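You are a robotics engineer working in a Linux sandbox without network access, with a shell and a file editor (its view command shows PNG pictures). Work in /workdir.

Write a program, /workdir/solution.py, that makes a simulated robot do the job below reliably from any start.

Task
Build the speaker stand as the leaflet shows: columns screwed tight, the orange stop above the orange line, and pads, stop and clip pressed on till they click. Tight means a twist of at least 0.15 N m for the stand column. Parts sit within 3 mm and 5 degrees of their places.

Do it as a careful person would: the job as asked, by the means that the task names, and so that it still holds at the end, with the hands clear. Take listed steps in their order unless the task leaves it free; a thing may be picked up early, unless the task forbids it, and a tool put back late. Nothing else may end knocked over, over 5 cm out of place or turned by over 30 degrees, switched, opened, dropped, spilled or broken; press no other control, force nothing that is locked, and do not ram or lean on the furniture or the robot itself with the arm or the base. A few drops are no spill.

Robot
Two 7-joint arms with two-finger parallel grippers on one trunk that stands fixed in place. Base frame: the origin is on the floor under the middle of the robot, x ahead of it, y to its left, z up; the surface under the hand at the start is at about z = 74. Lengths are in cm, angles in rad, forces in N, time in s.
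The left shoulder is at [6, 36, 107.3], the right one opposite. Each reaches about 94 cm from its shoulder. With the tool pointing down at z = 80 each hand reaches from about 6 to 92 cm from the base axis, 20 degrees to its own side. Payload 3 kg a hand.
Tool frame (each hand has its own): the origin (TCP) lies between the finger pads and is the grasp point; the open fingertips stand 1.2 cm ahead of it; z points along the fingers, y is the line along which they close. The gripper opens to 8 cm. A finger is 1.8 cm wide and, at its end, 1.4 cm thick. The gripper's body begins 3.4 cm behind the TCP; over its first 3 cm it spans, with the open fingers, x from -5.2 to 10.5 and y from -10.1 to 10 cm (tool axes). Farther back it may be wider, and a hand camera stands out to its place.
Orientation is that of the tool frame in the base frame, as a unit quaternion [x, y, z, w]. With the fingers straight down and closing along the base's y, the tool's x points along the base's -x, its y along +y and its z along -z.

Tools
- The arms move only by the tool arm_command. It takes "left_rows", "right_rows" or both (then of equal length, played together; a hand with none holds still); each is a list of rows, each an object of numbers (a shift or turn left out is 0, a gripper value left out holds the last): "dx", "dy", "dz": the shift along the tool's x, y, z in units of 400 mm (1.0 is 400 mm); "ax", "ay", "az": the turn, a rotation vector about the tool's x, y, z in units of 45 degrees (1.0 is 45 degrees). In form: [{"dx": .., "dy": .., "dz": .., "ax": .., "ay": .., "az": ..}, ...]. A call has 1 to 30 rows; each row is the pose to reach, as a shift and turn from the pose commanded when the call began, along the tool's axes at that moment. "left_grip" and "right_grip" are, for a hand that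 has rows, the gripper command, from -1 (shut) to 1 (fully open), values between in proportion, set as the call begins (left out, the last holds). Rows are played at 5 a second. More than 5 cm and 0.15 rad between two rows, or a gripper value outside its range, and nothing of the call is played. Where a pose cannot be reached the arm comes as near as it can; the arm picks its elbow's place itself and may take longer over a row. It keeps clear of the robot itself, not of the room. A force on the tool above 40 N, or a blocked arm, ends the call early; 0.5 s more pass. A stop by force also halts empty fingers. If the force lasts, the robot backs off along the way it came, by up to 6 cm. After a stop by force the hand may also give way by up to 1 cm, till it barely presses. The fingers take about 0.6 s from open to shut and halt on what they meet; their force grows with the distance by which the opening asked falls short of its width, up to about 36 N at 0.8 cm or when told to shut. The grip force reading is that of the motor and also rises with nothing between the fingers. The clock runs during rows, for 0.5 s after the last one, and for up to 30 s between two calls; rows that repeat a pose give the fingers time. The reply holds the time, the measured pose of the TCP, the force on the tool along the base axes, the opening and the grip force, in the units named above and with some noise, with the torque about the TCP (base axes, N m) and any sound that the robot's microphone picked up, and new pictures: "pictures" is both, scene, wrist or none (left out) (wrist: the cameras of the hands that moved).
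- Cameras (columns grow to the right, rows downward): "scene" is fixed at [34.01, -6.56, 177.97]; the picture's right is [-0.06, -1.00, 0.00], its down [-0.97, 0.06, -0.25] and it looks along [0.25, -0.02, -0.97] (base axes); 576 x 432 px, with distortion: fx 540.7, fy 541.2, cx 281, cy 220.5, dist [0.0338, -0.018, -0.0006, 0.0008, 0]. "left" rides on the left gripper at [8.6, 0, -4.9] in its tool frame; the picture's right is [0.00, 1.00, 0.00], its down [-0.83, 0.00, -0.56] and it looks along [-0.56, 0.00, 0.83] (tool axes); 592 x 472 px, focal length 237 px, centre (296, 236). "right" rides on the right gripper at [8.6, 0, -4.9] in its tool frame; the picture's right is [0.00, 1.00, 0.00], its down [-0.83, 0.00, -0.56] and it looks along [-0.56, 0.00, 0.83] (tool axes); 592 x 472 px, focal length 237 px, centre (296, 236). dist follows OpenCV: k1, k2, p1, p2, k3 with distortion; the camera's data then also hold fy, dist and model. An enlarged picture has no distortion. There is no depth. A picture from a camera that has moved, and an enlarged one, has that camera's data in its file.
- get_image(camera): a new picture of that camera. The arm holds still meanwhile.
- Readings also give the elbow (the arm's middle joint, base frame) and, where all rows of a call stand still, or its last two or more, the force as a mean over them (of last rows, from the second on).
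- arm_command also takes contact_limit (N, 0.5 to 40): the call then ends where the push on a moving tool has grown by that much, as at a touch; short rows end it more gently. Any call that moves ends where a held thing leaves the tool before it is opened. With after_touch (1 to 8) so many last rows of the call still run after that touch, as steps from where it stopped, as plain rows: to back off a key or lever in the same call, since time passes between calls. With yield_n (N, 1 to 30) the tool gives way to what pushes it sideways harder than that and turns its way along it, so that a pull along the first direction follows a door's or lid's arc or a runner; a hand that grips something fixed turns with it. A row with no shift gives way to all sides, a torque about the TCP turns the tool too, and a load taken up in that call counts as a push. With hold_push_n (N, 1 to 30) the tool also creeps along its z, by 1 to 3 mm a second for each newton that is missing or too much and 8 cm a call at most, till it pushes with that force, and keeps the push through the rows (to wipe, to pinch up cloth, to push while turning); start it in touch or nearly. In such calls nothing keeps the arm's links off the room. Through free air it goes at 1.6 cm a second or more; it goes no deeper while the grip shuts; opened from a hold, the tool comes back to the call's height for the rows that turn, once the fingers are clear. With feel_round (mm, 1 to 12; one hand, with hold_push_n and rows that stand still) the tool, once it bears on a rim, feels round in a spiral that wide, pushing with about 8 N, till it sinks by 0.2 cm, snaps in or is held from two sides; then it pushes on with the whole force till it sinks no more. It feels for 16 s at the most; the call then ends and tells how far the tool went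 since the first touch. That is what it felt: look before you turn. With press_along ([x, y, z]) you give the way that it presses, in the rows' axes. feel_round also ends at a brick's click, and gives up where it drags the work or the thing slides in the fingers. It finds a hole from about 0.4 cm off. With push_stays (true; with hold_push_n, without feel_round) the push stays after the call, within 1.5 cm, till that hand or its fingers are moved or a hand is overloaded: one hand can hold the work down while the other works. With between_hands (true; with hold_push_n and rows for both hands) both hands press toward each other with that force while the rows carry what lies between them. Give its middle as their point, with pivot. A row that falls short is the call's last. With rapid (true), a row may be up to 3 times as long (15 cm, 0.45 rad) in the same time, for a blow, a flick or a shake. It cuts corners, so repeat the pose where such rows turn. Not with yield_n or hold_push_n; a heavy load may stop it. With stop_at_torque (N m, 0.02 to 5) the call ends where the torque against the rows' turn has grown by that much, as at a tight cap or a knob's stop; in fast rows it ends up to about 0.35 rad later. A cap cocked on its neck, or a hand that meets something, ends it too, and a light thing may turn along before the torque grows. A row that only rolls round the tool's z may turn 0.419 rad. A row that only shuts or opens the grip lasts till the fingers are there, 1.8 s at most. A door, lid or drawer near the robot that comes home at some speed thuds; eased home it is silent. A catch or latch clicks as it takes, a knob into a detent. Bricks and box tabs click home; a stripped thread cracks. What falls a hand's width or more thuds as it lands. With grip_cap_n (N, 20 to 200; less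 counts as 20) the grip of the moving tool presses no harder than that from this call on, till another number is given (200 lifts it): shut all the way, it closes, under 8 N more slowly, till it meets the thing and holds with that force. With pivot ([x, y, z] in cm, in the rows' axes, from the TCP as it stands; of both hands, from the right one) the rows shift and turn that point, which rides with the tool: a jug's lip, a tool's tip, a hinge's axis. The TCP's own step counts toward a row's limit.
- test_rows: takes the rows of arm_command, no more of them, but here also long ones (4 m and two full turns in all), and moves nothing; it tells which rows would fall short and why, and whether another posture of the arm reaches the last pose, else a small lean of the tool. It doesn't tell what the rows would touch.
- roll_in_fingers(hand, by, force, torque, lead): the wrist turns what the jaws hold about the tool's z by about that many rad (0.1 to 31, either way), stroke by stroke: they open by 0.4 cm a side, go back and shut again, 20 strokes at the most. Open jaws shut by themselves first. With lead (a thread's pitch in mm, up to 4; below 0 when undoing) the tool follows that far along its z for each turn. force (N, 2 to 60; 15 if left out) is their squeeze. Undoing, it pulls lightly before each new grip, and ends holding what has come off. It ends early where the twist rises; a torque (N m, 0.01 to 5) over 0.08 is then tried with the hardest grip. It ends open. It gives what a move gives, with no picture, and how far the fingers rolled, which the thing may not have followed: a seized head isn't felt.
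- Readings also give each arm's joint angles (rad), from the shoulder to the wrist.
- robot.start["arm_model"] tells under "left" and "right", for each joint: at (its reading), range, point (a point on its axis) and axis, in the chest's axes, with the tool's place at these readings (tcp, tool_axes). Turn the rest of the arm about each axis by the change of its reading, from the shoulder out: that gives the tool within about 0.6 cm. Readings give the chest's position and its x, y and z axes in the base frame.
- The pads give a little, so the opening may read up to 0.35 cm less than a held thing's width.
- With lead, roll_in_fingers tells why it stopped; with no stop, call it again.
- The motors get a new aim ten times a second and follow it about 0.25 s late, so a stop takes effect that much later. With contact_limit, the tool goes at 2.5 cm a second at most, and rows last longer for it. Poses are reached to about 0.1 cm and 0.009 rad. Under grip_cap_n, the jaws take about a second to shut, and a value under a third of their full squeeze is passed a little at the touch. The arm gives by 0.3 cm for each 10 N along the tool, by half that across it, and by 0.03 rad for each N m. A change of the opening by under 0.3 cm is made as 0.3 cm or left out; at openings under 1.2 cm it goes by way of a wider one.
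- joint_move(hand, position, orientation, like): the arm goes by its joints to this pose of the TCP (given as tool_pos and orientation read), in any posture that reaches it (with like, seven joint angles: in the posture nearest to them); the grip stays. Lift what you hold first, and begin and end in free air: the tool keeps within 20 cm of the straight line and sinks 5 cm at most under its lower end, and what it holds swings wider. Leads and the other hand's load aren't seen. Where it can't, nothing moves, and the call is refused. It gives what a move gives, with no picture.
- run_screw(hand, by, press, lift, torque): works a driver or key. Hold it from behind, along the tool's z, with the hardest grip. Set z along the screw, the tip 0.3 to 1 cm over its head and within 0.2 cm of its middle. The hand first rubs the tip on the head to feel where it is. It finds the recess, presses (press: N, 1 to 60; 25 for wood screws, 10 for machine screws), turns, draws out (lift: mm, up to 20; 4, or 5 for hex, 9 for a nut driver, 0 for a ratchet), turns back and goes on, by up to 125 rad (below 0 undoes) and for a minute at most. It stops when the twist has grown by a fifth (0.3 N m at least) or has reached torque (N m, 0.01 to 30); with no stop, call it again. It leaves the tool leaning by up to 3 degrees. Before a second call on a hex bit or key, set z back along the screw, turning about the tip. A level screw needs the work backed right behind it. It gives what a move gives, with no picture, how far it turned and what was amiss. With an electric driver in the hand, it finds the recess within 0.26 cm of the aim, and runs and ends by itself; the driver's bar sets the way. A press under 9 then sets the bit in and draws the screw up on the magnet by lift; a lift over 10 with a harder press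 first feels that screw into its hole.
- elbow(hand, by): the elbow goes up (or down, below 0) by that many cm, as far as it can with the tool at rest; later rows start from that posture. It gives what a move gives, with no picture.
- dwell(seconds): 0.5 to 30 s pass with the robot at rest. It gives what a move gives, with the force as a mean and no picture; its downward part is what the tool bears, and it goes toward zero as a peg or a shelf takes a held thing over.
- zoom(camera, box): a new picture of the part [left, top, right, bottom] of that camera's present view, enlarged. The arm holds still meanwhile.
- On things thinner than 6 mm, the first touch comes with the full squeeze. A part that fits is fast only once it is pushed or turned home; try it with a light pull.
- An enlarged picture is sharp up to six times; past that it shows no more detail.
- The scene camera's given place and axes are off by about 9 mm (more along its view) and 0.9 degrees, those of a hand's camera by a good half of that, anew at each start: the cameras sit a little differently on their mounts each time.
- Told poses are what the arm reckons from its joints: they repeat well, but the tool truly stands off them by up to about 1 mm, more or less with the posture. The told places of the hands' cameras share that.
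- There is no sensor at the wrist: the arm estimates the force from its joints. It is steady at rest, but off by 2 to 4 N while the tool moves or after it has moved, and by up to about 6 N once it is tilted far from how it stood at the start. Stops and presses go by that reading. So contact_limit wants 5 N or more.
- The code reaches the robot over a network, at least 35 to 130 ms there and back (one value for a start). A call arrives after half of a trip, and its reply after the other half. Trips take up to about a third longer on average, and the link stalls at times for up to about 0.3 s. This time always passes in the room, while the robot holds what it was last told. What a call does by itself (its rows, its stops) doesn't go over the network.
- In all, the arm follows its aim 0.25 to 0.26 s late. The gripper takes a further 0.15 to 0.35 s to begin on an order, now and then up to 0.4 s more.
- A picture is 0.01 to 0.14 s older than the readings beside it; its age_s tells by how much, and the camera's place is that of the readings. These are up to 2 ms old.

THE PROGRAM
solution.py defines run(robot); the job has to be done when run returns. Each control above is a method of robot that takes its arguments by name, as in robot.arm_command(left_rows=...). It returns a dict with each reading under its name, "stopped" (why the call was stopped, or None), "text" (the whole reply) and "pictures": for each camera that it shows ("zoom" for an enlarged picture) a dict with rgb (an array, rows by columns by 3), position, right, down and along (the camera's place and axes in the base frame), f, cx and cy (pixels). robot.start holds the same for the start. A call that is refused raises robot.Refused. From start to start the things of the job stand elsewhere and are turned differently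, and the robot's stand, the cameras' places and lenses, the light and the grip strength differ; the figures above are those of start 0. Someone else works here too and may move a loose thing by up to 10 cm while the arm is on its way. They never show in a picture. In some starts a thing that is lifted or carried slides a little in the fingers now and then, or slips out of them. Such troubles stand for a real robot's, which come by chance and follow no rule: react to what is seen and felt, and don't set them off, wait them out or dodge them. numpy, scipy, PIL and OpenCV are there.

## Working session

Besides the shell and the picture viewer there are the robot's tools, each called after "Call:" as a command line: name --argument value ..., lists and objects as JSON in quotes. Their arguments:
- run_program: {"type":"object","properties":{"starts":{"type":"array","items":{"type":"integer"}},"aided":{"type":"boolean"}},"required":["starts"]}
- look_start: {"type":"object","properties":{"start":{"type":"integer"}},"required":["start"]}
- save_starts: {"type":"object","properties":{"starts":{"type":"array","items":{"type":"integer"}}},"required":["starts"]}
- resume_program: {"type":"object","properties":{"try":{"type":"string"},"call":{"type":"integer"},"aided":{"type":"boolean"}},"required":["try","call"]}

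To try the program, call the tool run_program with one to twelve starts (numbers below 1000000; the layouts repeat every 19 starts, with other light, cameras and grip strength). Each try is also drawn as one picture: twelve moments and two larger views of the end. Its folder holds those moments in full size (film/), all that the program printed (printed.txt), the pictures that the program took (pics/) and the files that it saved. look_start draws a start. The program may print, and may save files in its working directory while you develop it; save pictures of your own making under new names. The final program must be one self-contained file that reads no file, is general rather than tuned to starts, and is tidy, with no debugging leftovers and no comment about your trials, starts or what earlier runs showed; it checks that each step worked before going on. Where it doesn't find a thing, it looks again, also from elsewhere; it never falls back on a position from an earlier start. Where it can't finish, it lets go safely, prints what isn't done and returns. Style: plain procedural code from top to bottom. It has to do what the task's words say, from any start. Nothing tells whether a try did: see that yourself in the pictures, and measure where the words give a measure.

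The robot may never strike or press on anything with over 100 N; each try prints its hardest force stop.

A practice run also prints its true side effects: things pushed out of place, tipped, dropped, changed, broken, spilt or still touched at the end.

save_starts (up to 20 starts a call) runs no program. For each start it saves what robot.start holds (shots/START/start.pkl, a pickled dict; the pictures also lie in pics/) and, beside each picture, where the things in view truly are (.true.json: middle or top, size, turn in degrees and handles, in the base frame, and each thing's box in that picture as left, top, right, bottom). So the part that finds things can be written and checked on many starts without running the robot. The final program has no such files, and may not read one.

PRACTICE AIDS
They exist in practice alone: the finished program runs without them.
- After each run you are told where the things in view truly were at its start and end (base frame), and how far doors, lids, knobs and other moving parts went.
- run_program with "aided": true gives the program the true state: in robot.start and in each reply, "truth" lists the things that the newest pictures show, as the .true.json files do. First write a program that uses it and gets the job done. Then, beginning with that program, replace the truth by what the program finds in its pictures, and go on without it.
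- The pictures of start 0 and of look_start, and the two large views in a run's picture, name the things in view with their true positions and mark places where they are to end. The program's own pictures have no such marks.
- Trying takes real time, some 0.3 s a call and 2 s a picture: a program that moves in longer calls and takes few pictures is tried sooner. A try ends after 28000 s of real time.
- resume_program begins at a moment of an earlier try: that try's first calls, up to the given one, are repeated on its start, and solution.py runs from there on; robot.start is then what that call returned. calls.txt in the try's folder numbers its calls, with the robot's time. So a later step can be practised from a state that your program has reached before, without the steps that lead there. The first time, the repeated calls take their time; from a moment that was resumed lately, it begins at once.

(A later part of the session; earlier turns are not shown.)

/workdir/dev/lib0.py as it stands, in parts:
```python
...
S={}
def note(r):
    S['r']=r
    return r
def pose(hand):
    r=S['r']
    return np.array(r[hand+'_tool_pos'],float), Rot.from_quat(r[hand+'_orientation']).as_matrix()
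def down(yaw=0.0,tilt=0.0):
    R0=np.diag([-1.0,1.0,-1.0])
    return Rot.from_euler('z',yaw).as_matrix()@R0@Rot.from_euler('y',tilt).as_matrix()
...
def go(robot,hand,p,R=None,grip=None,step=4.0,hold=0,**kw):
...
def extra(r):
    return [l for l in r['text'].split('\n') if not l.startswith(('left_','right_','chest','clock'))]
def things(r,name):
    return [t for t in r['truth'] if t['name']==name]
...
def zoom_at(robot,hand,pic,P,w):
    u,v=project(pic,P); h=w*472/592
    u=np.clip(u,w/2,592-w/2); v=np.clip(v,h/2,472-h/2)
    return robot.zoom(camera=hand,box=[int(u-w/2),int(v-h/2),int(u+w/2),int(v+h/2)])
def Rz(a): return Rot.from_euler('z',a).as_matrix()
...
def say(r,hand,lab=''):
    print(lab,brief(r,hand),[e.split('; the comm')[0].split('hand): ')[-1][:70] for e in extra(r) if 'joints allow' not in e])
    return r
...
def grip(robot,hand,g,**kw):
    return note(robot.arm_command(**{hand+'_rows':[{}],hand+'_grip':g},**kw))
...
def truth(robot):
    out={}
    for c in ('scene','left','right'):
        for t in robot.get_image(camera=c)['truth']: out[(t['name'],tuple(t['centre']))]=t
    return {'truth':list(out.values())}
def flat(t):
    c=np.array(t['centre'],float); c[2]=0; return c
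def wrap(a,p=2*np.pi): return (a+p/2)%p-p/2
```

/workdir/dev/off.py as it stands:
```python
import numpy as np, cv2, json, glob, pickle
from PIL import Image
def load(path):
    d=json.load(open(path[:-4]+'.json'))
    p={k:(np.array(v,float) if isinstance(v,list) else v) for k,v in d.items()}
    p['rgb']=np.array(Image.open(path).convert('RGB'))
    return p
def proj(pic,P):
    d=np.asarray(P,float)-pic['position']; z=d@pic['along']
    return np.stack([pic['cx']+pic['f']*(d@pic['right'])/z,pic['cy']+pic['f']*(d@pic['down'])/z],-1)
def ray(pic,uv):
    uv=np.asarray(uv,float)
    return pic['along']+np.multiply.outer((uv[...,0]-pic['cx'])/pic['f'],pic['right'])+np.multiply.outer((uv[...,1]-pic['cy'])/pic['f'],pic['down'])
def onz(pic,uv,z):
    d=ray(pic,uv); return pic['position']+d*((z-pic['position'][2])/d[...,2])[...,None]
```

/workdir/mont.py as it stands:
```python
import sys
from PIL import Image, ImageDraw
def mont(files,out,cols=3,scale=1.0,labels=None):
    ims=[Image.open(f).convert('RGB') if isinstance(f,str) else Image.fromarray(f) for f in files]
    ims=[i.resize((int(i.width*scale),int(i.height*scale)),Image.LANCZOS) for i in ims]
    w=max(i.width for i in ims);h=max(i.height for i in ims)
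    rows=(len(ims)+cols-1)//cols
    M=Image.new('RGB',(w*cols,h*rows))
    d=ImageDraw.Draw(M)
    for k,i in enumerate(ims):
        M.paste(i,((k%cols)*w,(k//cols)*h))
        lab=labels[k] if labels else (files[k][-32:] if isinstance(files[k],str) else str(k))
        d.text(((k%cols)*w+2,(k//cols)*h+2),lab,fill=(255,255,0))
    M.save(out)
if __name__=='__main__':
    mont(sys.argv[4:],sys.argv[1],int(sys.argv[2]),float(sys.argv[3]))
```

```bash
cd /workdir; d=$(ls -d runs/* | tail -1); cat $d/printed.txt | grep -v '^lift\|^open' | cut -c1-250; tail -1 $d/calls.txt
```

```text
['stopped', 'text', 'clock', 'left_tool_pos', 'left_orientation', 'left_contact_force', 'left_ft_torque', 'left_opening', 'left_finger_force', 'left_joint angles', 'left_elbow', 'right_tool_pos', 'right_orientation', 'right_contact_force', 'right_ft_
at damper ring [53.96, 29.97, 76.54] [-0.7, 0.1, 1.9] 4.77 t=517.0 ['the force on the tool changed by as much as was asked']
grip [53.92, 29.88, 76.56] [-0.2, 0.3, 1.3] 2.37 t=518.6 []
   T damper ring [53.9, 29.8, 88.5] -97.0 0 [87.8, 89.2] {}
over [59.04, -12.28, 87.3] [-0.4, 1.6, 0.1] 2.37 t=527.4 []
touch [59.07, -12.3, 86.94] [-0.5, 2.9, 1.0] 2.37 t=528.5 ['the force on the tool changed by as much as was asked']
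feel [59.05, -12.09, 84.58] [0.2, 1.7, 1.3] 2.66 t=536.0 ['the left tool went since the first touch: [-0.01, 0.2, -2.39]', 'it sank and bears again, or is held from two sides']
   T damper ring [59.0, -12.1, 83.1] -97.0 0 [82.4, 83.8] {}
at damper ring [53.27, 24.03, 75.85] [1.0, 1.1, 1.6] 4.77 t=543.5 []
grip [53.29, 24.06, 75.85] [1.0, 1.4, 1.6] 2.43 t=545.4 []
   T damper ring [59.0, -12.1, 83.1] -97.0 0 [82.4, 83.8] {}
   T damper ring [53.1, 23.9, 89.2] -96.0 0 [88.5, 89.9] {}
over [49.52, -13.01, 87.21] [0.4, 0.6, 0.2] 2.4 t=551.9 []
touch [49.54, -12.97, 83.86] [0.9, 0.0, 1.4] 2.69 t=554.2 ['the force on the tool changed by as much as was asked']
   T damper ring [59.0, -12.1, 83.1] -97.0 0 [82.4, 83.8] {}
   T damper ring [49.5, -13.0, 83.1] -96.0 0 [82.4, 83.8] {}
at damper ring [52.67, 18.07, 75.95] [-0.1, 0.6, 1.0] 4.8 t=563.0 []
grip [52.67, 18.08, 75.94] [0.5, 0.8, 1.2] 2.4 t=564.9 []
   T damper ring [59.0, -12.1, 83.1] -97.0 0 [82.4, 83.8] {}
   T damper ring [49.5, -13.0, 83.1] -96.0 0 [82.4, 83.8] {}
   T damper ring [52.4, 18.1, 89.1] -97.0 0 [88.4, 89.8] {}
over [57.81, 1.36, 87.25] [-0.7, 1.8, -0.2] 2.4 t=570.3 []
touch [57.86, 1.3, 86.21] [1.5, 1.8, 0.9] 2.62 t=571.7 ['the force on the tool changed by as much as was asked']
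feel [57.91, 1.27, 83.96] [1.5, 10.8, 6.7] 2.69 t=591.7 ['the left tool went since the first touch: [0.04, -0.06, -0.01]']
   T damper ring [59.0, -12.1, 83.1] -97.0 0 [82.4, 83.8] {}
   T damper ring [49.5, -13.0, 83.1] -96.0 0 [82.4, 83.8] {}
   T damper ring [57.8, 1.3, 83.1] -98.0 0 [82.4, 83.8] {}
at damper ring [51.93, 12.01, 75.92] [0.5, 0.7, 0.4] 4.77 t=599.0 []
grip [51.95, 12.04, 75.92] [0.4, 0.6, 0.3] 2.37 t=600.7 []
   T damper ring [59.0, -12.1, 83.1] -97.0 0 [82.4, 83.8] {}
   T damper ring [49.5, -13.0, 83.1] -96.0 0 [82.4, 83.8] {}
   T damper ring [57.8, 1.3, 83.1] -98.0 0 [82.4, 83.8] {}
   T damper ring [51.9, 12.0, 89.2] -96.0 1 [88.5, 89.9] {}
over [48.4, 0.46, 87.36] [-0.4, 0.8, 0.4] 2.37 t=606.5 []
touch [48.33, 0.41, 86.22] [0.3, 1.0, 1.4] 2.37 t=607.9 ['the force on the tool changed by as much as was asked']
feel [48.33, 0.48, 83.93] [0.6, -0.2, 0.5] 2.66 t=611.2 ['the left tool went since the first touch: [-0.01, 0.04, -2.23]', 'it sank and bears again, or is held from two sides']
   T damper ring [59.0, -12.1, 83.1] -97.0 0 [82.4, 83.8] {}
   T damper ring [49.5, -13.0, 83.1] -96.0 0 [82.4, 83.8] {}
   T damper ring [57.8, 1.3, 83.1] -98.0 0 [82.4, 83.8] {}
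   T damper ring [48.3, 0.5, 83.1] -44.0 0 [82.4, 83.8] {}
turn -2.9670597283903604
above frame [50.74, -29.63, 84.99] [1.8, 1.0, -0.9] 6.02 t=619.0 []
at top frame [50.82, -29.49, 77.06] [2.7, -1.8, 1.3] 6.02 t=623.6 ['the force on the tool changed by as much as was asked']
grip [50.82, -29.46, 77.08] [2.4, -1.8, 1.1] 3.46 t=625.3 []
   T top frame [50.2, -36.2, 90.5] 85.0 0 [89.7, 91.2] {}
over [54.3, -12.59, 86.14] [1.0, -0.7, -2.2] 3.46 t=635.7 []
   T top frame [53.6, -5.9, 85.6] -85.0 1 [84.8, 86.4] {}
touch [54.32, -12.61, 85.11] [1.2, -0.2, -2.1] 3.46 t=637.1 ['the force on the tool changed by as much as was asked']
   T top frame [53.6, -5.9, 84.5] -85.0 0 [83.8, 85.2] {}
feel [54.3, -12.54, 85.12] [1.5, -2.0, -3.3] 3.46 t=642.6 ['the right tool went since the first touch: [-0.01, 0.05, 0.01]', 'it sank and bears again, or is held from two sides']
   T stand base plate [53.7, -5.8, 75.1] -85.0 0 [74.0, 76.2] {}
   T top frame [53.7, -5.8, 84.5] -85.0 0 [83.8, 85.3] {}
   T top frame [53.7, -5.8, 84.5] -85.0 0 [83.8, 85.2] {}
{'name': 'top frame', 'centre': [53.7, -5.8, 84.5], 'size': [17.0, 20.0, 1.4], 'yaw': -85.0, 'tilt': 0, 'foot_top_z': [83.8, 85.2]}
at cork pad [45.01, 30.95, 76.52] [-1.1, -0.5, 3.0] 4.77 t=655.1 ['the force on the tool changed by as much as was asked']
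grip [45.07, 30.93, 76.53] [-0.1, 0.4, -0.2] 2.85 t=656.8 []
   T cork pad [44.9, 30.9, 88.5] -96.0 0 [87.8, 89.3] {}
over [62.59, -11.8, 87.64] [0.5, -0.6, 0.1] 2.85 t=663.5 []
   T cork pad [62.5, -11.8, 86.2] -97.0 0 [85.5, 86.9] {}
[ 62.50777908 -11.81524128   0.        ]
touch [62.62, -11.78, 86.67] [1.3, 0.4, 0.8] 2.85 t=664.9 ['the force on the tool changed by as much as was asked']
feel [63.84, -11.66, 84.1] [3.5, -0.7, 1.8] 2.88 t=677.1 ['the left tool went since the first touch: [1.16, 0.16, -2.56]', 'heard: snap', 'it sank and bears again, or is held from two sides']
   T stand base plate [53.7, -5.8, 75.1] -85.0 0 [74.0, 76.2] {}
   T top frame [56.5, -5.1, 87.7] -88.0 42 [80.2, 95.3] {}
   T cork pad [63.3, -11.8, 82.9] -96.0 42 [81.2, 84.7] {}
at cork pad [44.33, 24.99, 75.91] [1.6, 1.2, 1.0] 4.77 t=685.4 []
grip [44.32, 24.97, 75.89] [1.8, 1.2, 0.8] 2.91 t=687.0 []
   T cork pad [67.0, -10.6, 76.7] -115.0 0 [76.0, 77.4] {}
   T cork pad [44.3, 25.1, 89.2] -96.0 1 [88.5, 89.9] {}
over [61.31, 1.67, 87.7] [1.0, 0.6, 1.0] 2.91 t=693.1 []
   T cork pad [67.0, -10.6, 76.7] -115.0 0 [76.0, 77.4] {}
   T cork pad [61.3, 1.7, 86.9] -96.0 1 [86.2, 87.6] {}
[61.32943344  1.65331104  0.        ]
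touch [61.34, 1.67, 85.8] [0.8, 1.6, 0.0] 2.91 t=694.5 []
feel [61.43, 1.68, 77.77] [0.0, 2.0, 0.7] 2.91 t=707.0 []
   T stand base plate [53.7, -5.8, 75.1] -85.0 0 [74.0, 76.2] {}
   T top frame [60.9, -1.8, 76.1] -107.0 0 [75.4, 76.8] {}
   T cork pad [67.0, -10.6, 76.7] -115.0 0 [76.0, 77.4] {}
   T cork pad [61.5, 1.7, 77.0] -96.0 0 [76.3, 77.7] {}
at cork pad [43.65, 19.03, 75.88] [1.1, 1.5, 0.3] 4.8 t=714.3 []
grip [43.64, 19.03, 75.89] [1.1, 1.6, 0.4] 2.91 t=716.0 []
   T cork pad [67.0, -10.6, 76.7] -115.0 0 [76.0, 77.4] {}
   T cork pad [61.5, 1.7, 76.1] -97.0 0 [75.4, 76.8] {}
   T cork pad [43.7, 19.0, 89.2] -97.0 0 [88.5, 89.9] {}
over [45.77, -11.33, 90.07] [1.2, 0.6, 0.1] 2.91 t=722.4 ['left hand out of reach, approached as far as the arm can: row 1 (row 1']
   T cork pad [67.0, -10.6, 76.7] -115.0 0 [76.0, 77.4] {}
   T cork pad [61.5, 1.7, 76.1] -97.0 0 [75.4, 76.8] {}
   T cork pad [45.8, -11.3, 89.3] -97.0 0 [88.6, 90.0] {}
[ 46.07056656 -13.25331104   0.        ]
touch [45.77, -11.33, 90.07] [1.2, 0.7, 0.1] 2.91 t=723.2 ['left hand out of reach, approached as far as the arm can: row 1 (row 1']
feel [45.76, -11.3, 82.06] [0.6, 0.5, 1.0] 2.91 t=735.8 []
   T stand base plate [53.7, -5.8, 75.1] -85.0 0 [74.0, 76.2] {}
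   T top frame [60.9, -1.8, 76.1] -107.0 0 [75.4, 76.8] {}
   T cork pad [67.0, -10.6, 76.7] -115.0 0 [76.0, 77.4] {}
   T cork pad [61.5, 1.7, 76.1] -97.0 0 [75.4, 76.8] {}
   T cork pad [45.8, -11.3, 81.3] -97.0 0 [80.6, 82.0] {}
at cork pad [42.95, 13.0, 75.9] [0.4, 1.6, 0.6] 4.8 t=743.2 []
grip [43.02, 13.08, 75.94] [0.2, 1.4, 1.0] 2.88 t=744.9 []
   T cork pad [67.0, -10.6, 76.7] -115.0 0 [76.0, 77.4] {}
   T cork pad [61.5, 1.7, 76.1] -97.0 0 [75.4, 76.8] {}
   T cork pad [45.8, -11.3, 76.1] -97.0 0 [75.4, 76.8] {}
   T cork pad [43.1, 12.9, 89.2] -96.0 0 [88.5, 89.9] {}
over [44.96, 0.21, 87.7] [0.9, 0.8, 0.1] 2.88 t=751.6 []
   T cork pad [67.0, -10.6, 76.7] -115.0 0 [76.0, 77.4] {}
   T cork pad [61.5, 1.7, 76.1] -97.0 0 [75.4, 76.8] {}
   T cork pad [45.8, -11.3, 76.1] -97.0 0 [75.4, 76.8] {}
   T cork pad [45.0, 0.2, 86.9] -28.0 0 [86.2, 87.6] {}
[44.89222092  0.21524128  0.        ]
touch [44.81, 0.18, 85.79] [0.0, 1.0, 1.3] 2.88 t=752.9 []
feel [45.39, 0.47, 80.26] [1.8, 2.5, 0.2] 2.88 t=765.1 ['the left tool went since the first touch: [0.5, 0.29, 0.01]', 'stops so far: 1, the hardest at 51 N', 'the force on the tool passed its limit at 51 N (the readings are from ']
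   T stand base plate [53.7, -5.8, 75.1] -85.0 0 [74.0, 76.2] {}
   T top frame [60.9, -1.8, 76.1] -107.0 0 [75.4, 76.8] {}
   T cork pad [67.0, -10.6, 76.7] -115.0 0 [76.0, 77.4] {}
   T cork pad [61.5, 1.7, 76.1] -97.0 0 [75.4, 76.8] {}
   T cork pad [45.8, -11.3, 76.1] -97.0 0 [75.4, 76.8] {}
   T cork pad [45.5, 0.5, 79.5] -27.0 1 [78.7, 80.2] {}
at front stop [51.53, -26.34, 97.69] [-0.3, 0.2, 0.6] 4.77 t=773.1 ['right hand out of reach, approached as far as the arm can: row 1 (row ', 'stops so far: 1, the hardest at 51 N']
grip [51.53, -26.34, 97.7] [-0.2, 0.2, 0.5] 0.0 t=774.7 ['stops so far: 1, the hardest at 51 N']
over [44.76, -6.66, 88.3] [0.2, -0.4, -0.3] 0.0 t=779.8 ['stops so far: 1, the hardest at 51 N']
[44.78405745 -6.5800439   0.        ]
touch [44.78, -6.52, 86.39] [1.1, -0.4, 1.6] 0.0 t=781.1 ['stops so far: 1, the hardest at 51 N']
feel [44.77, -6.58, 78.42] [1.0, 0.3, 0.3] 0.0 t=793.7 ['stops so far: 1, the hardest at 51 N']
   T stand base plate [53.7, -5.8, 75.1] -85.0 0 [74.0, 76.2] {}
   T top frame [60.9, -1.8, 76.1] -107.0 0 [75.4, 76.8] {}
229 798.2 s arm_command
```

View /workdir/runs/008_start14/film.png

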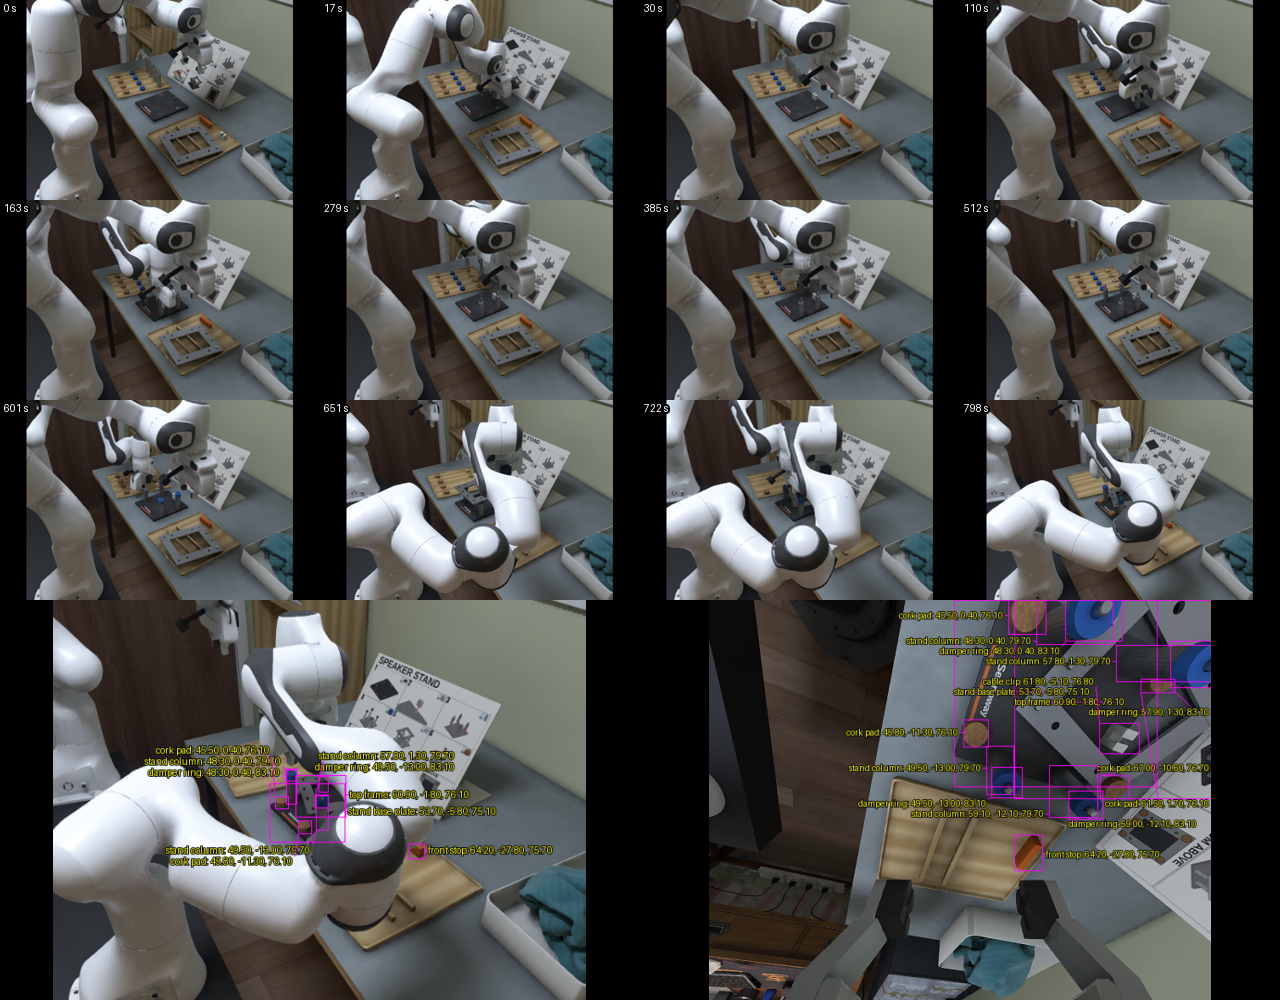

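```bash
cd /workdir; d=runs/008_start14; ls $d/pics/*.png | xargs -n1 basename | tr '\n' ' ' | cut -c1-1500; echo; sed -n '78,170p' $d/calls.txt | awk '{printf "%s:%s:%s ",$1,$2,substr($4,1,3)}'
```

```text
097_right.png 100_scene.png 101_left.png 102_right.png 106_left.png 108_left.png 111_left.png 112_zoom.png 114_left.png 116_left.png 121_left.png 123_left.png 126_left.png 129_left.png 133_left.png 135_left.png 139_left.png 141_left.png 143_left.png 147_left.png 150_left.png 153_left.png 155_left.png 157_left.png 159_scene.png 160_left.png 161_right.png 167_right.png 169_right.png 173_right.png 173_scene.png 174_right.png 175_right.png 177_right.png 179_scene.png 180_left.png 181_right.png 185_left.png 187_left.png 190_left.png 192_left.png 194_left.png 199_left.png 201_left.png 204_left.png 206_left.png 208_left.png 212_left.png 214_left.png 218_left.png 220_left.png 222_left.png 226_left.png 228_left.png 231_left.png 233_left.png 236_left.png 238_scene.png 239_left.png 240_right.png 244_right.png 246_right.png 249_right.png 251_right.png 253_right.png 

78:506.6:get 79:507.7:dwe 80:511.5:arm 81:511.5:get 82:511.6:get 83:511.7:get 84:514.0:arm 85:515.4:arm 86:517.0:arm 87:518.6:arm 88:520.4:arm 89:521.5:arm 90:525.1:arm 91:525.8:arm 92:527.4:arm 93:527.4:zoo 94:528.5:arm 95:536.0:arm 96:537.4:arm 97:538.4:arm 98:541.0:arm 99:542.1:arm 100:543.5:arm 101:545.4:arm 102:546.6:arm 103:547.8:arm 104:550.3:arm 105:551.1:arm 106:551.9:arm 107:554.2:arm 108:555.6:arm 109:556.6:arm 110:559.5:arm 111:560.9:arm 112:563.0:arm 113:564.9:arm 114:565.9:arm 115:567.0:arm 116:568.8:arm 117:569.5:arm 118:570.3:arm 119:571.7:arm 120:591.7:arm 121:593.3:arm 122:594.3:arm 123:596.3:arm 124:597.6:arm 125:599.0:arm 126:600.7:arm 127:601.7:arm 128:603.0:arm 129:604.9:arm 130:605.7:arm 131:606.5:arm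 132:607.9:arm 133:611.2:arm 134:612.3:arm 135:613.5:arm 136:616.2:arm 137:616.3:get 138:616.4:get 139:616.5:get 140:619.0:arm 141:620.0:arm 142:620.7:arm 143:622.1:arm 144:623.6:arm 145:625.3:arm 146:626.3:arm 147:627.4:arm 148:630.8:arm 149:633.9:arm 150:634.9:arm 151:635.7:arm 152:637.1:arm 153:642.6:arm 154:643.8:arm 155:644.9:arm 156:650.7:arm 157:650.8:get 158:650.8:get 159:650.9:get 160:652.3:arm 161:653.7:arm 162:655.1:arm 163:656.8:arm 164:657.8:arm 165:659.0:arm 166:662.0:arm 167:662.8:arm 168:663.5:arm 169:664.9:arm 170:677.1:arm 
```

```bash
cd /workdir; cat >> dev/off.py <<'EOF'
def ortho(pic,z,x0,x1,y0,y1,ppc):
    xs=np.arange(x1,x0,-1/ppc); ys=np.arange(y1,y0,-1/ppc)
    X,Y=np.meshgrid(xs,ys,indexing='ij'); P=np.stack([X,Y,np.full_like(X,z)],-1)
    uv=proj(pic,P).astype(np.float32)
    uv[((P-pic['position'])@pic['along'])<1]=-10
    return cv2.remap(pic['rgb'],uv[...,0],uv[...,1],cv2.INTER_LINEAR)
def alltrue(s):
    th={}
    for c in ('scene','left','right'):
        for t in json.load(open(f'shots/{s}/pics/000_{c}.true.json'))['things']: th[(t['name'],tuple(t['centre']))]=t
    return list(th.values())
EOF
python3 - <<'EOF'
import sys; sys.path.insert(0,'dev'); sys.path.insert(0,'.')
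from off import *; from mont import mont
ims=[];labs=[]
for s in (0,2,3,8,9,12,13,16,18,1,5,10):
    p=load(f'shots/{s}/pics/000_scene.png')
    im=ortho(p,83,30,110,-85,5,5).copy()
    for t in alltrue(s):
        if t['name'] in('cable clip','top frame','front stop','stand base plate'):
            c=t['centre']; cv2.circle(im,(int((5-c[1])*5),int((110-c[0])*5)),52 if t['name']=='cable clip' else 3,(255,0,0),1)
    ims.append(im);labs.append(str(s))
mont(ims,'pics/m1.png',4,1,labs)
EOF
grep -h -o "basket[^;]*" runs/*/printed.txt | head
```

```text
(no output)
```

View /workdir/pics/m1.png

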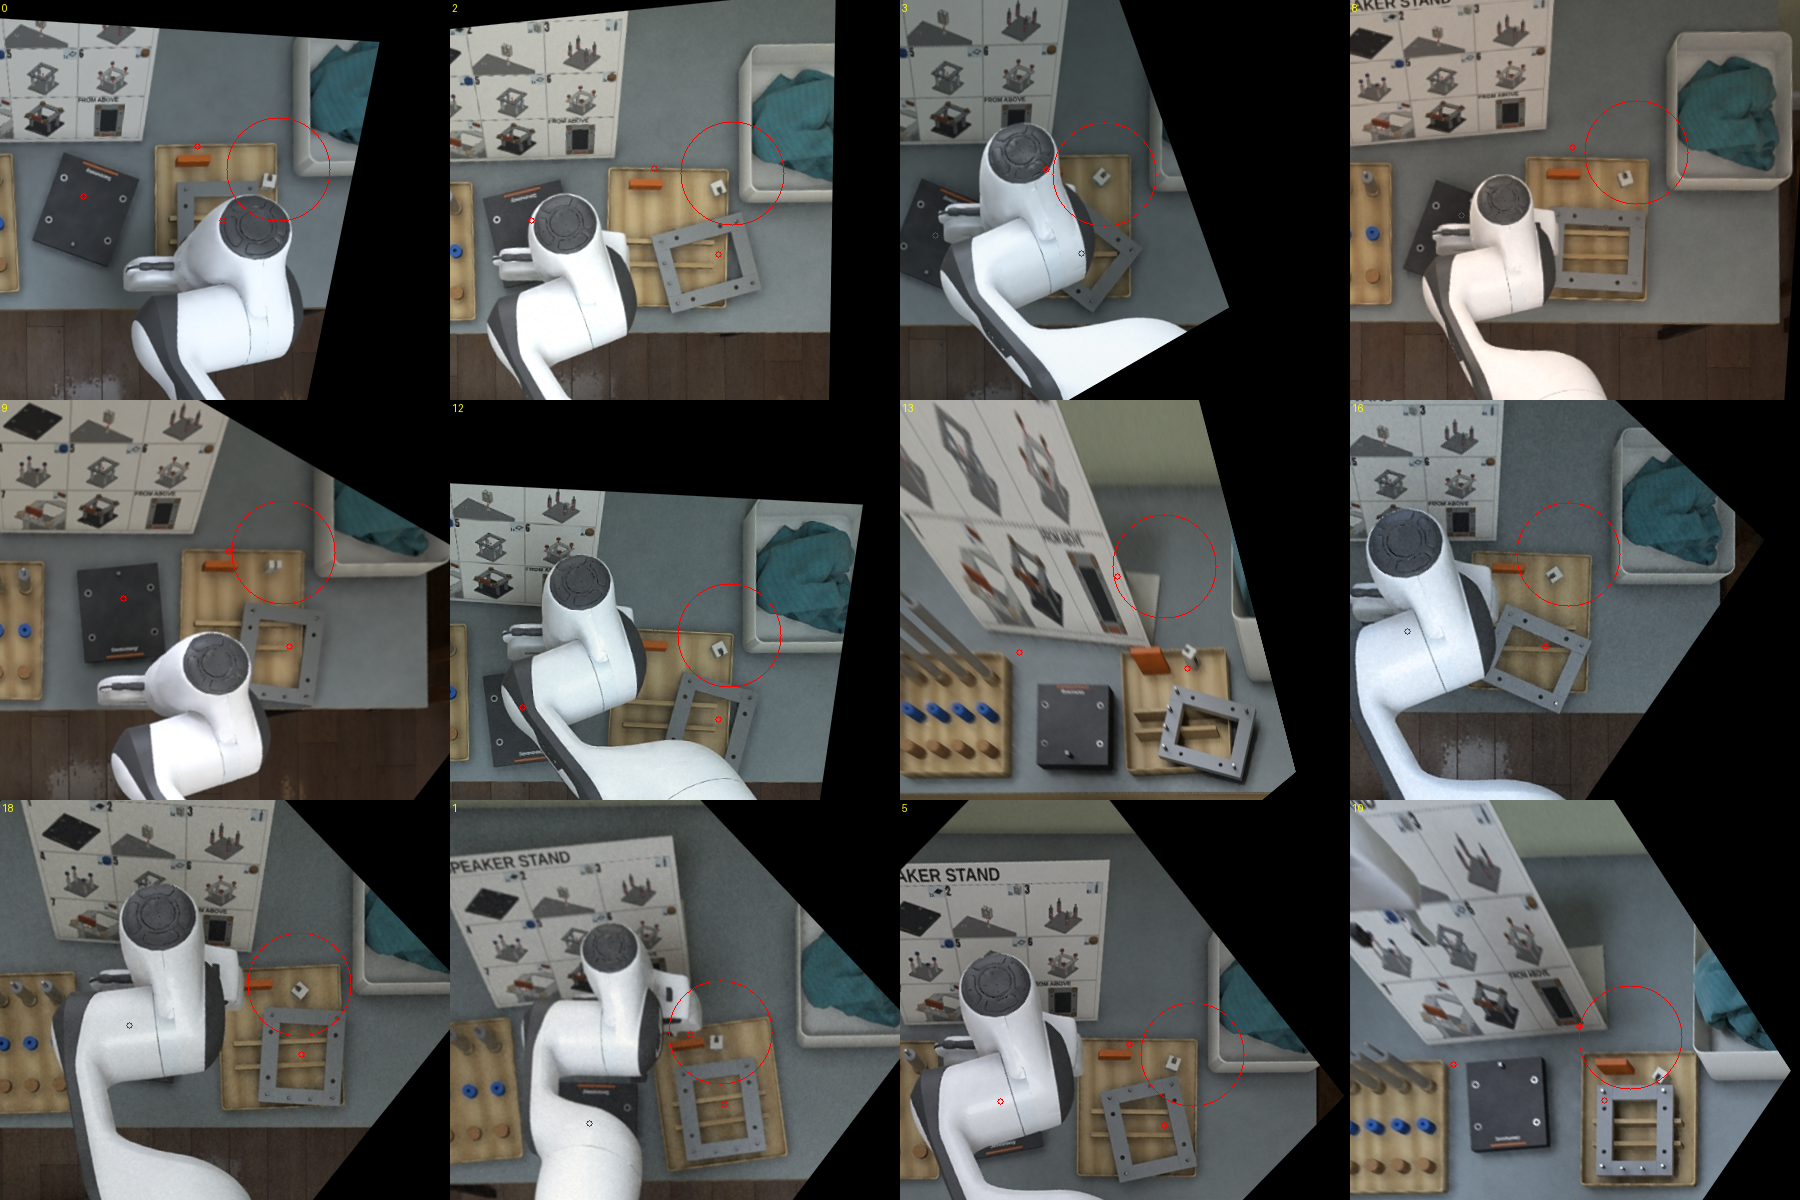

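```bash
cd /workdir; python3 mont.py pics/m1.png 5 0.62 $(for s in 1 2 3 4 5 6 8 9 10 11 12 13 15 16 17 18; do echo shots/$s/pics/000_right.png; done) shots/{2,5,9,13}/pics/000_left.png
```

```text
(no output)
```

View /workdir/pics/m1.png

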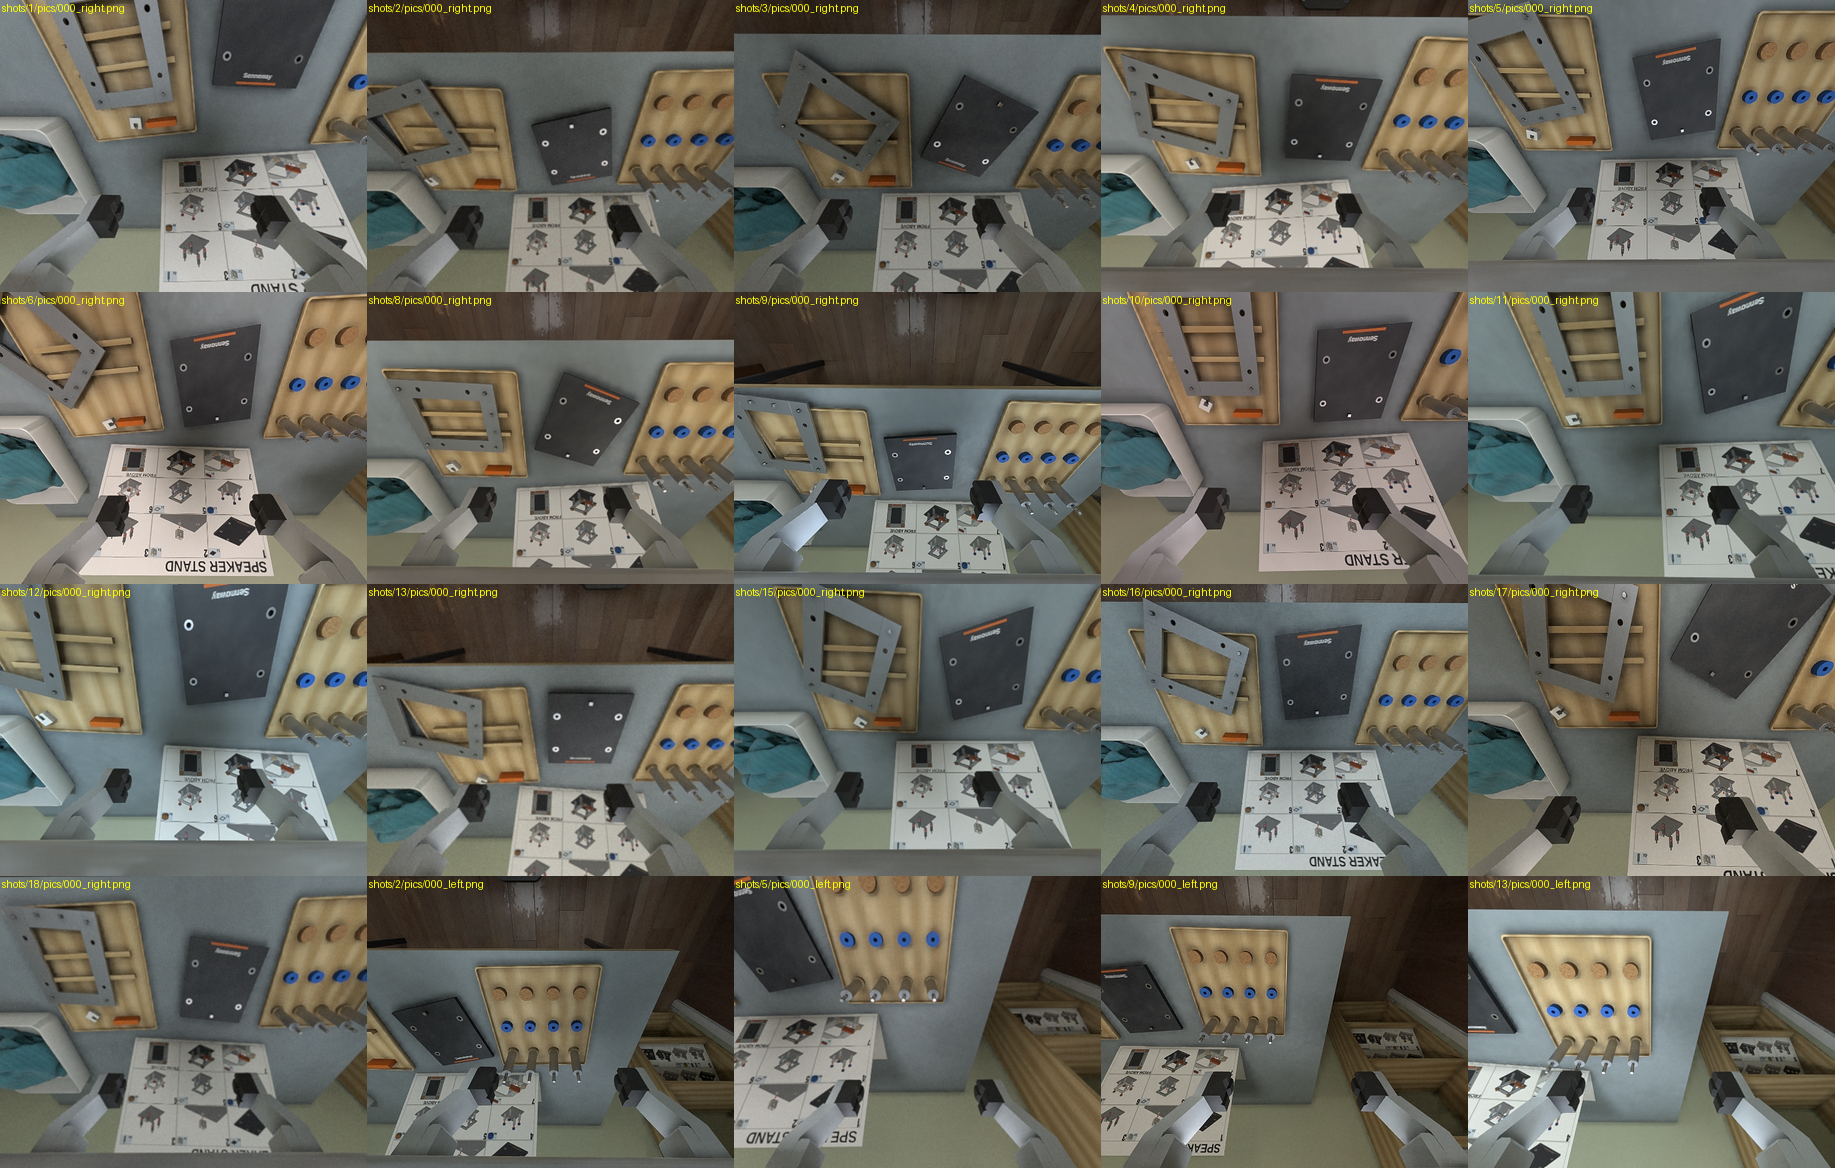

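```bash
cd /workdir; cat > dev/lib1.py <<'EOF'
SH={'left':np.array([6,36,107.3]),'right':np.array([6,-36,107.3])}
SG={'left':-1,'right':1}
def az(hand,p): return np.arctan2(p[1]-SH[hand][1],p[0]-SH[hand][0])
def unw(hand,p,yaw):
    c=az(hand,p)+SG[hand]*0.785
    return c+wrap(yaw-c)
def yaw_tilt(hand):
    p,R=pose(hand); y=np.arctan2(-R[0,1],R[1,1]); Q=down(y).T@R
    return unw(hand,p,y),np.arctan2(Q[0,2],Q[0,0])
def mv(robot,hand,p,yaw=None,tilt=None,**kw):
    y0,t0=yaw_tilt(hand); p0=pose(hand)[0]; p=np.asarray(p,float)
    y1=y0 if yaw is None else unw(hand,p,yaw); t1=t0 if tilt is None else tilt
    n=int(np.ceil(max(abs(y1-y0)/2.6,1e-3)))
    for k in range(1,n+1):
        r=go(robot,hand,p0+(p-p0)*k/n,down(y0+(y1-y0)*k/n,t0+(t1-t0)*k/n),**kw)
    return r
def wristd(hand,p,R):
    v=np.asarray(p)-20.7*R[:,2]-SH[hand]; a=v@R[:,2]; b=np.linalg.norm(v-a*R[:,2])
    return np.hypot(a,b-8.8)
LOG=[]
def snap(robot,hand,tag,P=None,w=200):
    r=robot.get_image(camera=hand); pic=r['pictures'][hand]
    e=dict(tag=tag,hand=hand,pic=pic,truth=r.get('truth'),tool=pose(hand),opening=S['r'][hand+'_opening'],zooms=[])
    if P is not None: e['zooms'].append(zoom_at(robot,hand,pic,P,w)['pictures']['zoom'])
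    LOG.append(e); return r
def save(): pickle.dump(LOG,open('log.pkl','wb'))
EOF
cat > dev/e5.py <<'EOF'
def near(r,name,p):
    ts=things(r,name)
    return min(ts,key=lambda t:np.linalg.norm(np.array(t['centre'])-p)) if ts else None
def inhand(robot,H,name,lab,w=200):
    p,R=pose(H); r=snap(robot,H,'held '+name,p+R[:,2]*(2 if 'column' in name else 0.5),w); t=near(r,name,p)
    print('  ',lab,name,'open',S['r'][H+'_opening'],'rel',None if t is None else (np.round(R.T@(t['centre']-p),2).tolist(),t['yaw'],t['tilt']),[e for e in extra(S['r']) if 'joints' not in e and 'changed by' not in e])
def pick(robot,H,name,c,z,yaws,g=0.3,tilt=0,up=92,w=200,cap=200):
    p=pose(H)[0]
    if p[2]<up-1: mv(robot,H,[p[0],p[1],up])
    for k in range(3):
        c=np.array([c[0],c[1],0])
        yaw=yaws(c)
        mv(robot,H,c+[0,0,max(up,z+6)],yaw,tilt,grip=g)
        mv(robot,H,c+[0,0,z+6],yaw,tilt)
        r=snap(robot,H,'pre '+name,c+[0,0,z],w*0.8); t=near(r,name,c+[0,0,z])
        if np.linalg.norm(flat(t)-c)<0.3: break
        print('MOVED',name,c,t); c=flat(t); S['t']=t
    mv(robot,H,c+[0,0,z+1.5],yaw,tilt,contact_limit=15); mv(robot,H,c+[0,0,z],yaw,tilt,contact_limit=12)
    grip(robot,H,-1,grip_cap_n=cap); inhand(robot,H,name,'gripped',w)
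    mv(robot,H,c+[0,0,z+3],step=1.5); mv(robot,H,c+[0,0,up]); inhand(robot,H,name,'lifted',w)
    return c,yaw
def put(robot,H,name,c,z,yaw,tilt=0,g=0.3,up=92,w=200):
    mv(robot,H,c+[0,0,up],yaw,tilt); mv(robot,H,c+[0,0,z+2.5],yaw,tilt); mv(robot,H,c+[0,0,z+1.2],yaw,tilt); inhand(robot,H,name,'carried',w)
    say(mv(robot,H,c+[0,0,z-0.5],yaw,tilt,contact_limit=6),H,'   put')
    grip(robot,H,g); p,R=pose(H); mv(robot,H,p-3*R[:,2],step=1.5); mv(robot,H,c+[0,0,max(up-4,z+5)])
    r=snap(robot,H,'post '+name,c+[0,0,z-1],w); t=near(r,name,c+[0,0,z]); print('   post',t['centre'],t['yaw'],t['tilt'],'aim',c[:2].round(2)); return t
def calib(robot,H,pl):
    a=az(H,pl)
    for dy,tilt,h in ((0,0.0,24),(-1.0,0.1,20),(0,0.6,22),(1.0,0.1,20),(0.3,-0.15,17)):
        R=down(a+dy,tilt); ax=R@[-0.563,0,0.826]
        eye=pl+[0,0,75.4]-ax*h/-ax[2]; p=eye-R@[8.6,0,-4.9]
        while wristd(H,p,R)>69: p=p-[np.cos(a),np.sin(a),0]
        mv(robot,H,p,a+dy,tilt); snap(robot,H,'calib',pl+[0,0,75.4],330)
def run(robot):
    try: body(robot)
    finally: save()
def body(robot):
    r=note(robot.start)
    mv(robot,'left',[55,22,105],0,0.25); mv(robot,'right',[55,-35,105],0,0.25)
    snap(robot,'left','survey',[60,15,75],300); snap(robot,'right','survey',[60,-42,75],300)
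    T=truth(robot); LOG.append(dict(tag='truth',truth=T['truth']))
    t=things(T,'stand base plate')[0]; pl=flat(t); py=np.radians(t['yaw']); Rp=Rz(py)
    H='right'; mv(robot,'left',[45,40,105],0,0); calib(robot,H,pl)
    S['t']=things(T,'cable clip')[0]
    def cy(c):
        y=np.radians(S['t']['yaw']); return min([wrap(y+k*np.pi/2) for k in range(4)],key=lambda a:abs(wrap(a+1.2)))
    c,yaw=pick(robot,H,'cable clip',flat(S['t']),76.0,cy,up=90,w=130)
    upd=np.radians(S['t']['yaw'])-np.pi/2
    a=az(H,pl); y2=yaw+wrap(a+np.pi-upd)
    if abs(wrap(y2-a-0.785))>2.6: y2+=0.6
    t=put(robot,H,'cable clip',pl,77.0,y2,up=88,w=130)
    if t['tilt']>45:
        y=np.radians(t['yaw'])-np.pi/2+np.pi; u=-Rz(y)[:,0]
        pick(robot,H,'cable clip',flat(t)+0.3*u,76.9,lambda c:y,tilt=-0.26,up=86,w=130) if False else None
        c=flat(t)+0.5*u
        mv(robot,H,c+[0,0,83],y,-0.26,grip=0.3); snap(robot,H,'pre cable clip',c+[0,0,76],120)
        say(mv(robot,H,c+[0,0,76.9],y,-0.26,contact_limit=12),H,'tiltpick'); grip(robot,H,-1); inhand(robot,H,'cable clip','gripped',130)
        mv(robot,H,c+[0,0,84])
        t=put(robot,H,'cable clip',pl,77.6,a-np.pi/2,tilt=1.1,up=86,w=130)
    mv(robot,H,pl+[0,0,92],None,0)
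    S['t']=things(T,'front stop')[0]
    c,yaw=pick(robot,H,'front stop',flat(S['t']),76.6,lambda c:wrap(np.radians(S['t']['yaw'])+np.pi/2,np.pi),g=1,up=90,w=260)
    mv(robot,H,pl+[0,0,90]); inhand(robot,H,'front stop','away',260)
    put(robot,H,'front stop',c,76.6,yaw,g=1,up=90,w=260)
    t=things(T,'top frame')[0]; fy=np.radians(t['yaw']); f=flat(t)
    g=min([f+Rz(fy)@[s*6.75,0,0] for s in(1,-1)],key=lambda g:g[0]-g[1]); yaw=wrap(fy+np.pi/2-0.5,np.pi)+0.5
    mv(robot,H,f+[-5,0,97],0,0.2,grip=0.6); snap(robot,H,'pre top frame',f+[0,0,76.4],400)
    mv(robot,H,g+[0,0,84],yaw,0); snap(robot,H,'pre top frame'); mv(robot,H,g+[0,0,78.5]); mv(robot,H,g+[0,0,76.7],contact_limit=12); grip(robot,H,-1); inhand(robot,H,'top frame','gripped',400)
    mv(robot,H,g+[0,0,80],step=1.5); mv(robot,H,g+[0,0,90]); inhand(robot,H,'top frame','lifted',400)
    mv(robot,H,(g+pl)/2+[0,0,90],yaw+0.6); inhand(robot,H,'top frame','away',400)
    put(robot,H,'top frame',g,76.7,yaw,g=0.6,up=90,w=400)
    mv(robot,H,[45,-45,105],0,0)
    H='left'; calib(robot,H,pl)
    holes=sorted([pl+Rp@[a*6.76,b*4.82,0] for a in(1,-1) for b in (1,-1)],key=lambda h:np.hypot(h[0]-6,h[1]-36))
    cols=sorted([flat(t) for t in things(T,'stand column')],key=lambda c:c[1])
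    c,yaw=pick(robot,H,'stand column',cols[0],81.9,lambda c:0,up=93,w=260)
    put(robot,H,'stand column',holes[0],82.4,0,up=93,w=260)
    c2,yaw=pick(robot,H,'stand column',holes[0],82.4,lambda c:0,up=93,w=260)
    put(robot,H,'stand column',c,81.9,0,up=93,w=260)
    for name,cap in (('damper ring',20),('cork pad',200)):
        cs=sorted([flat(t) for t in things(T,name)],key=lambda c:c[1])
        c,yaw=pick(robot,H,name,cs[1],75.9,lambda c:0,up=90,w=130,cap=cap)
        mv(robot,H,holes[0]+[0,0,88]); inhand(robot,H,name,'away',130)
        put(robot,H,name,c,75.9,0,up=90,w=130)
EOF
cat dev/lib0.py dev/lib1.py dev/e5.py > solution.py
```

```text
(no output)
```

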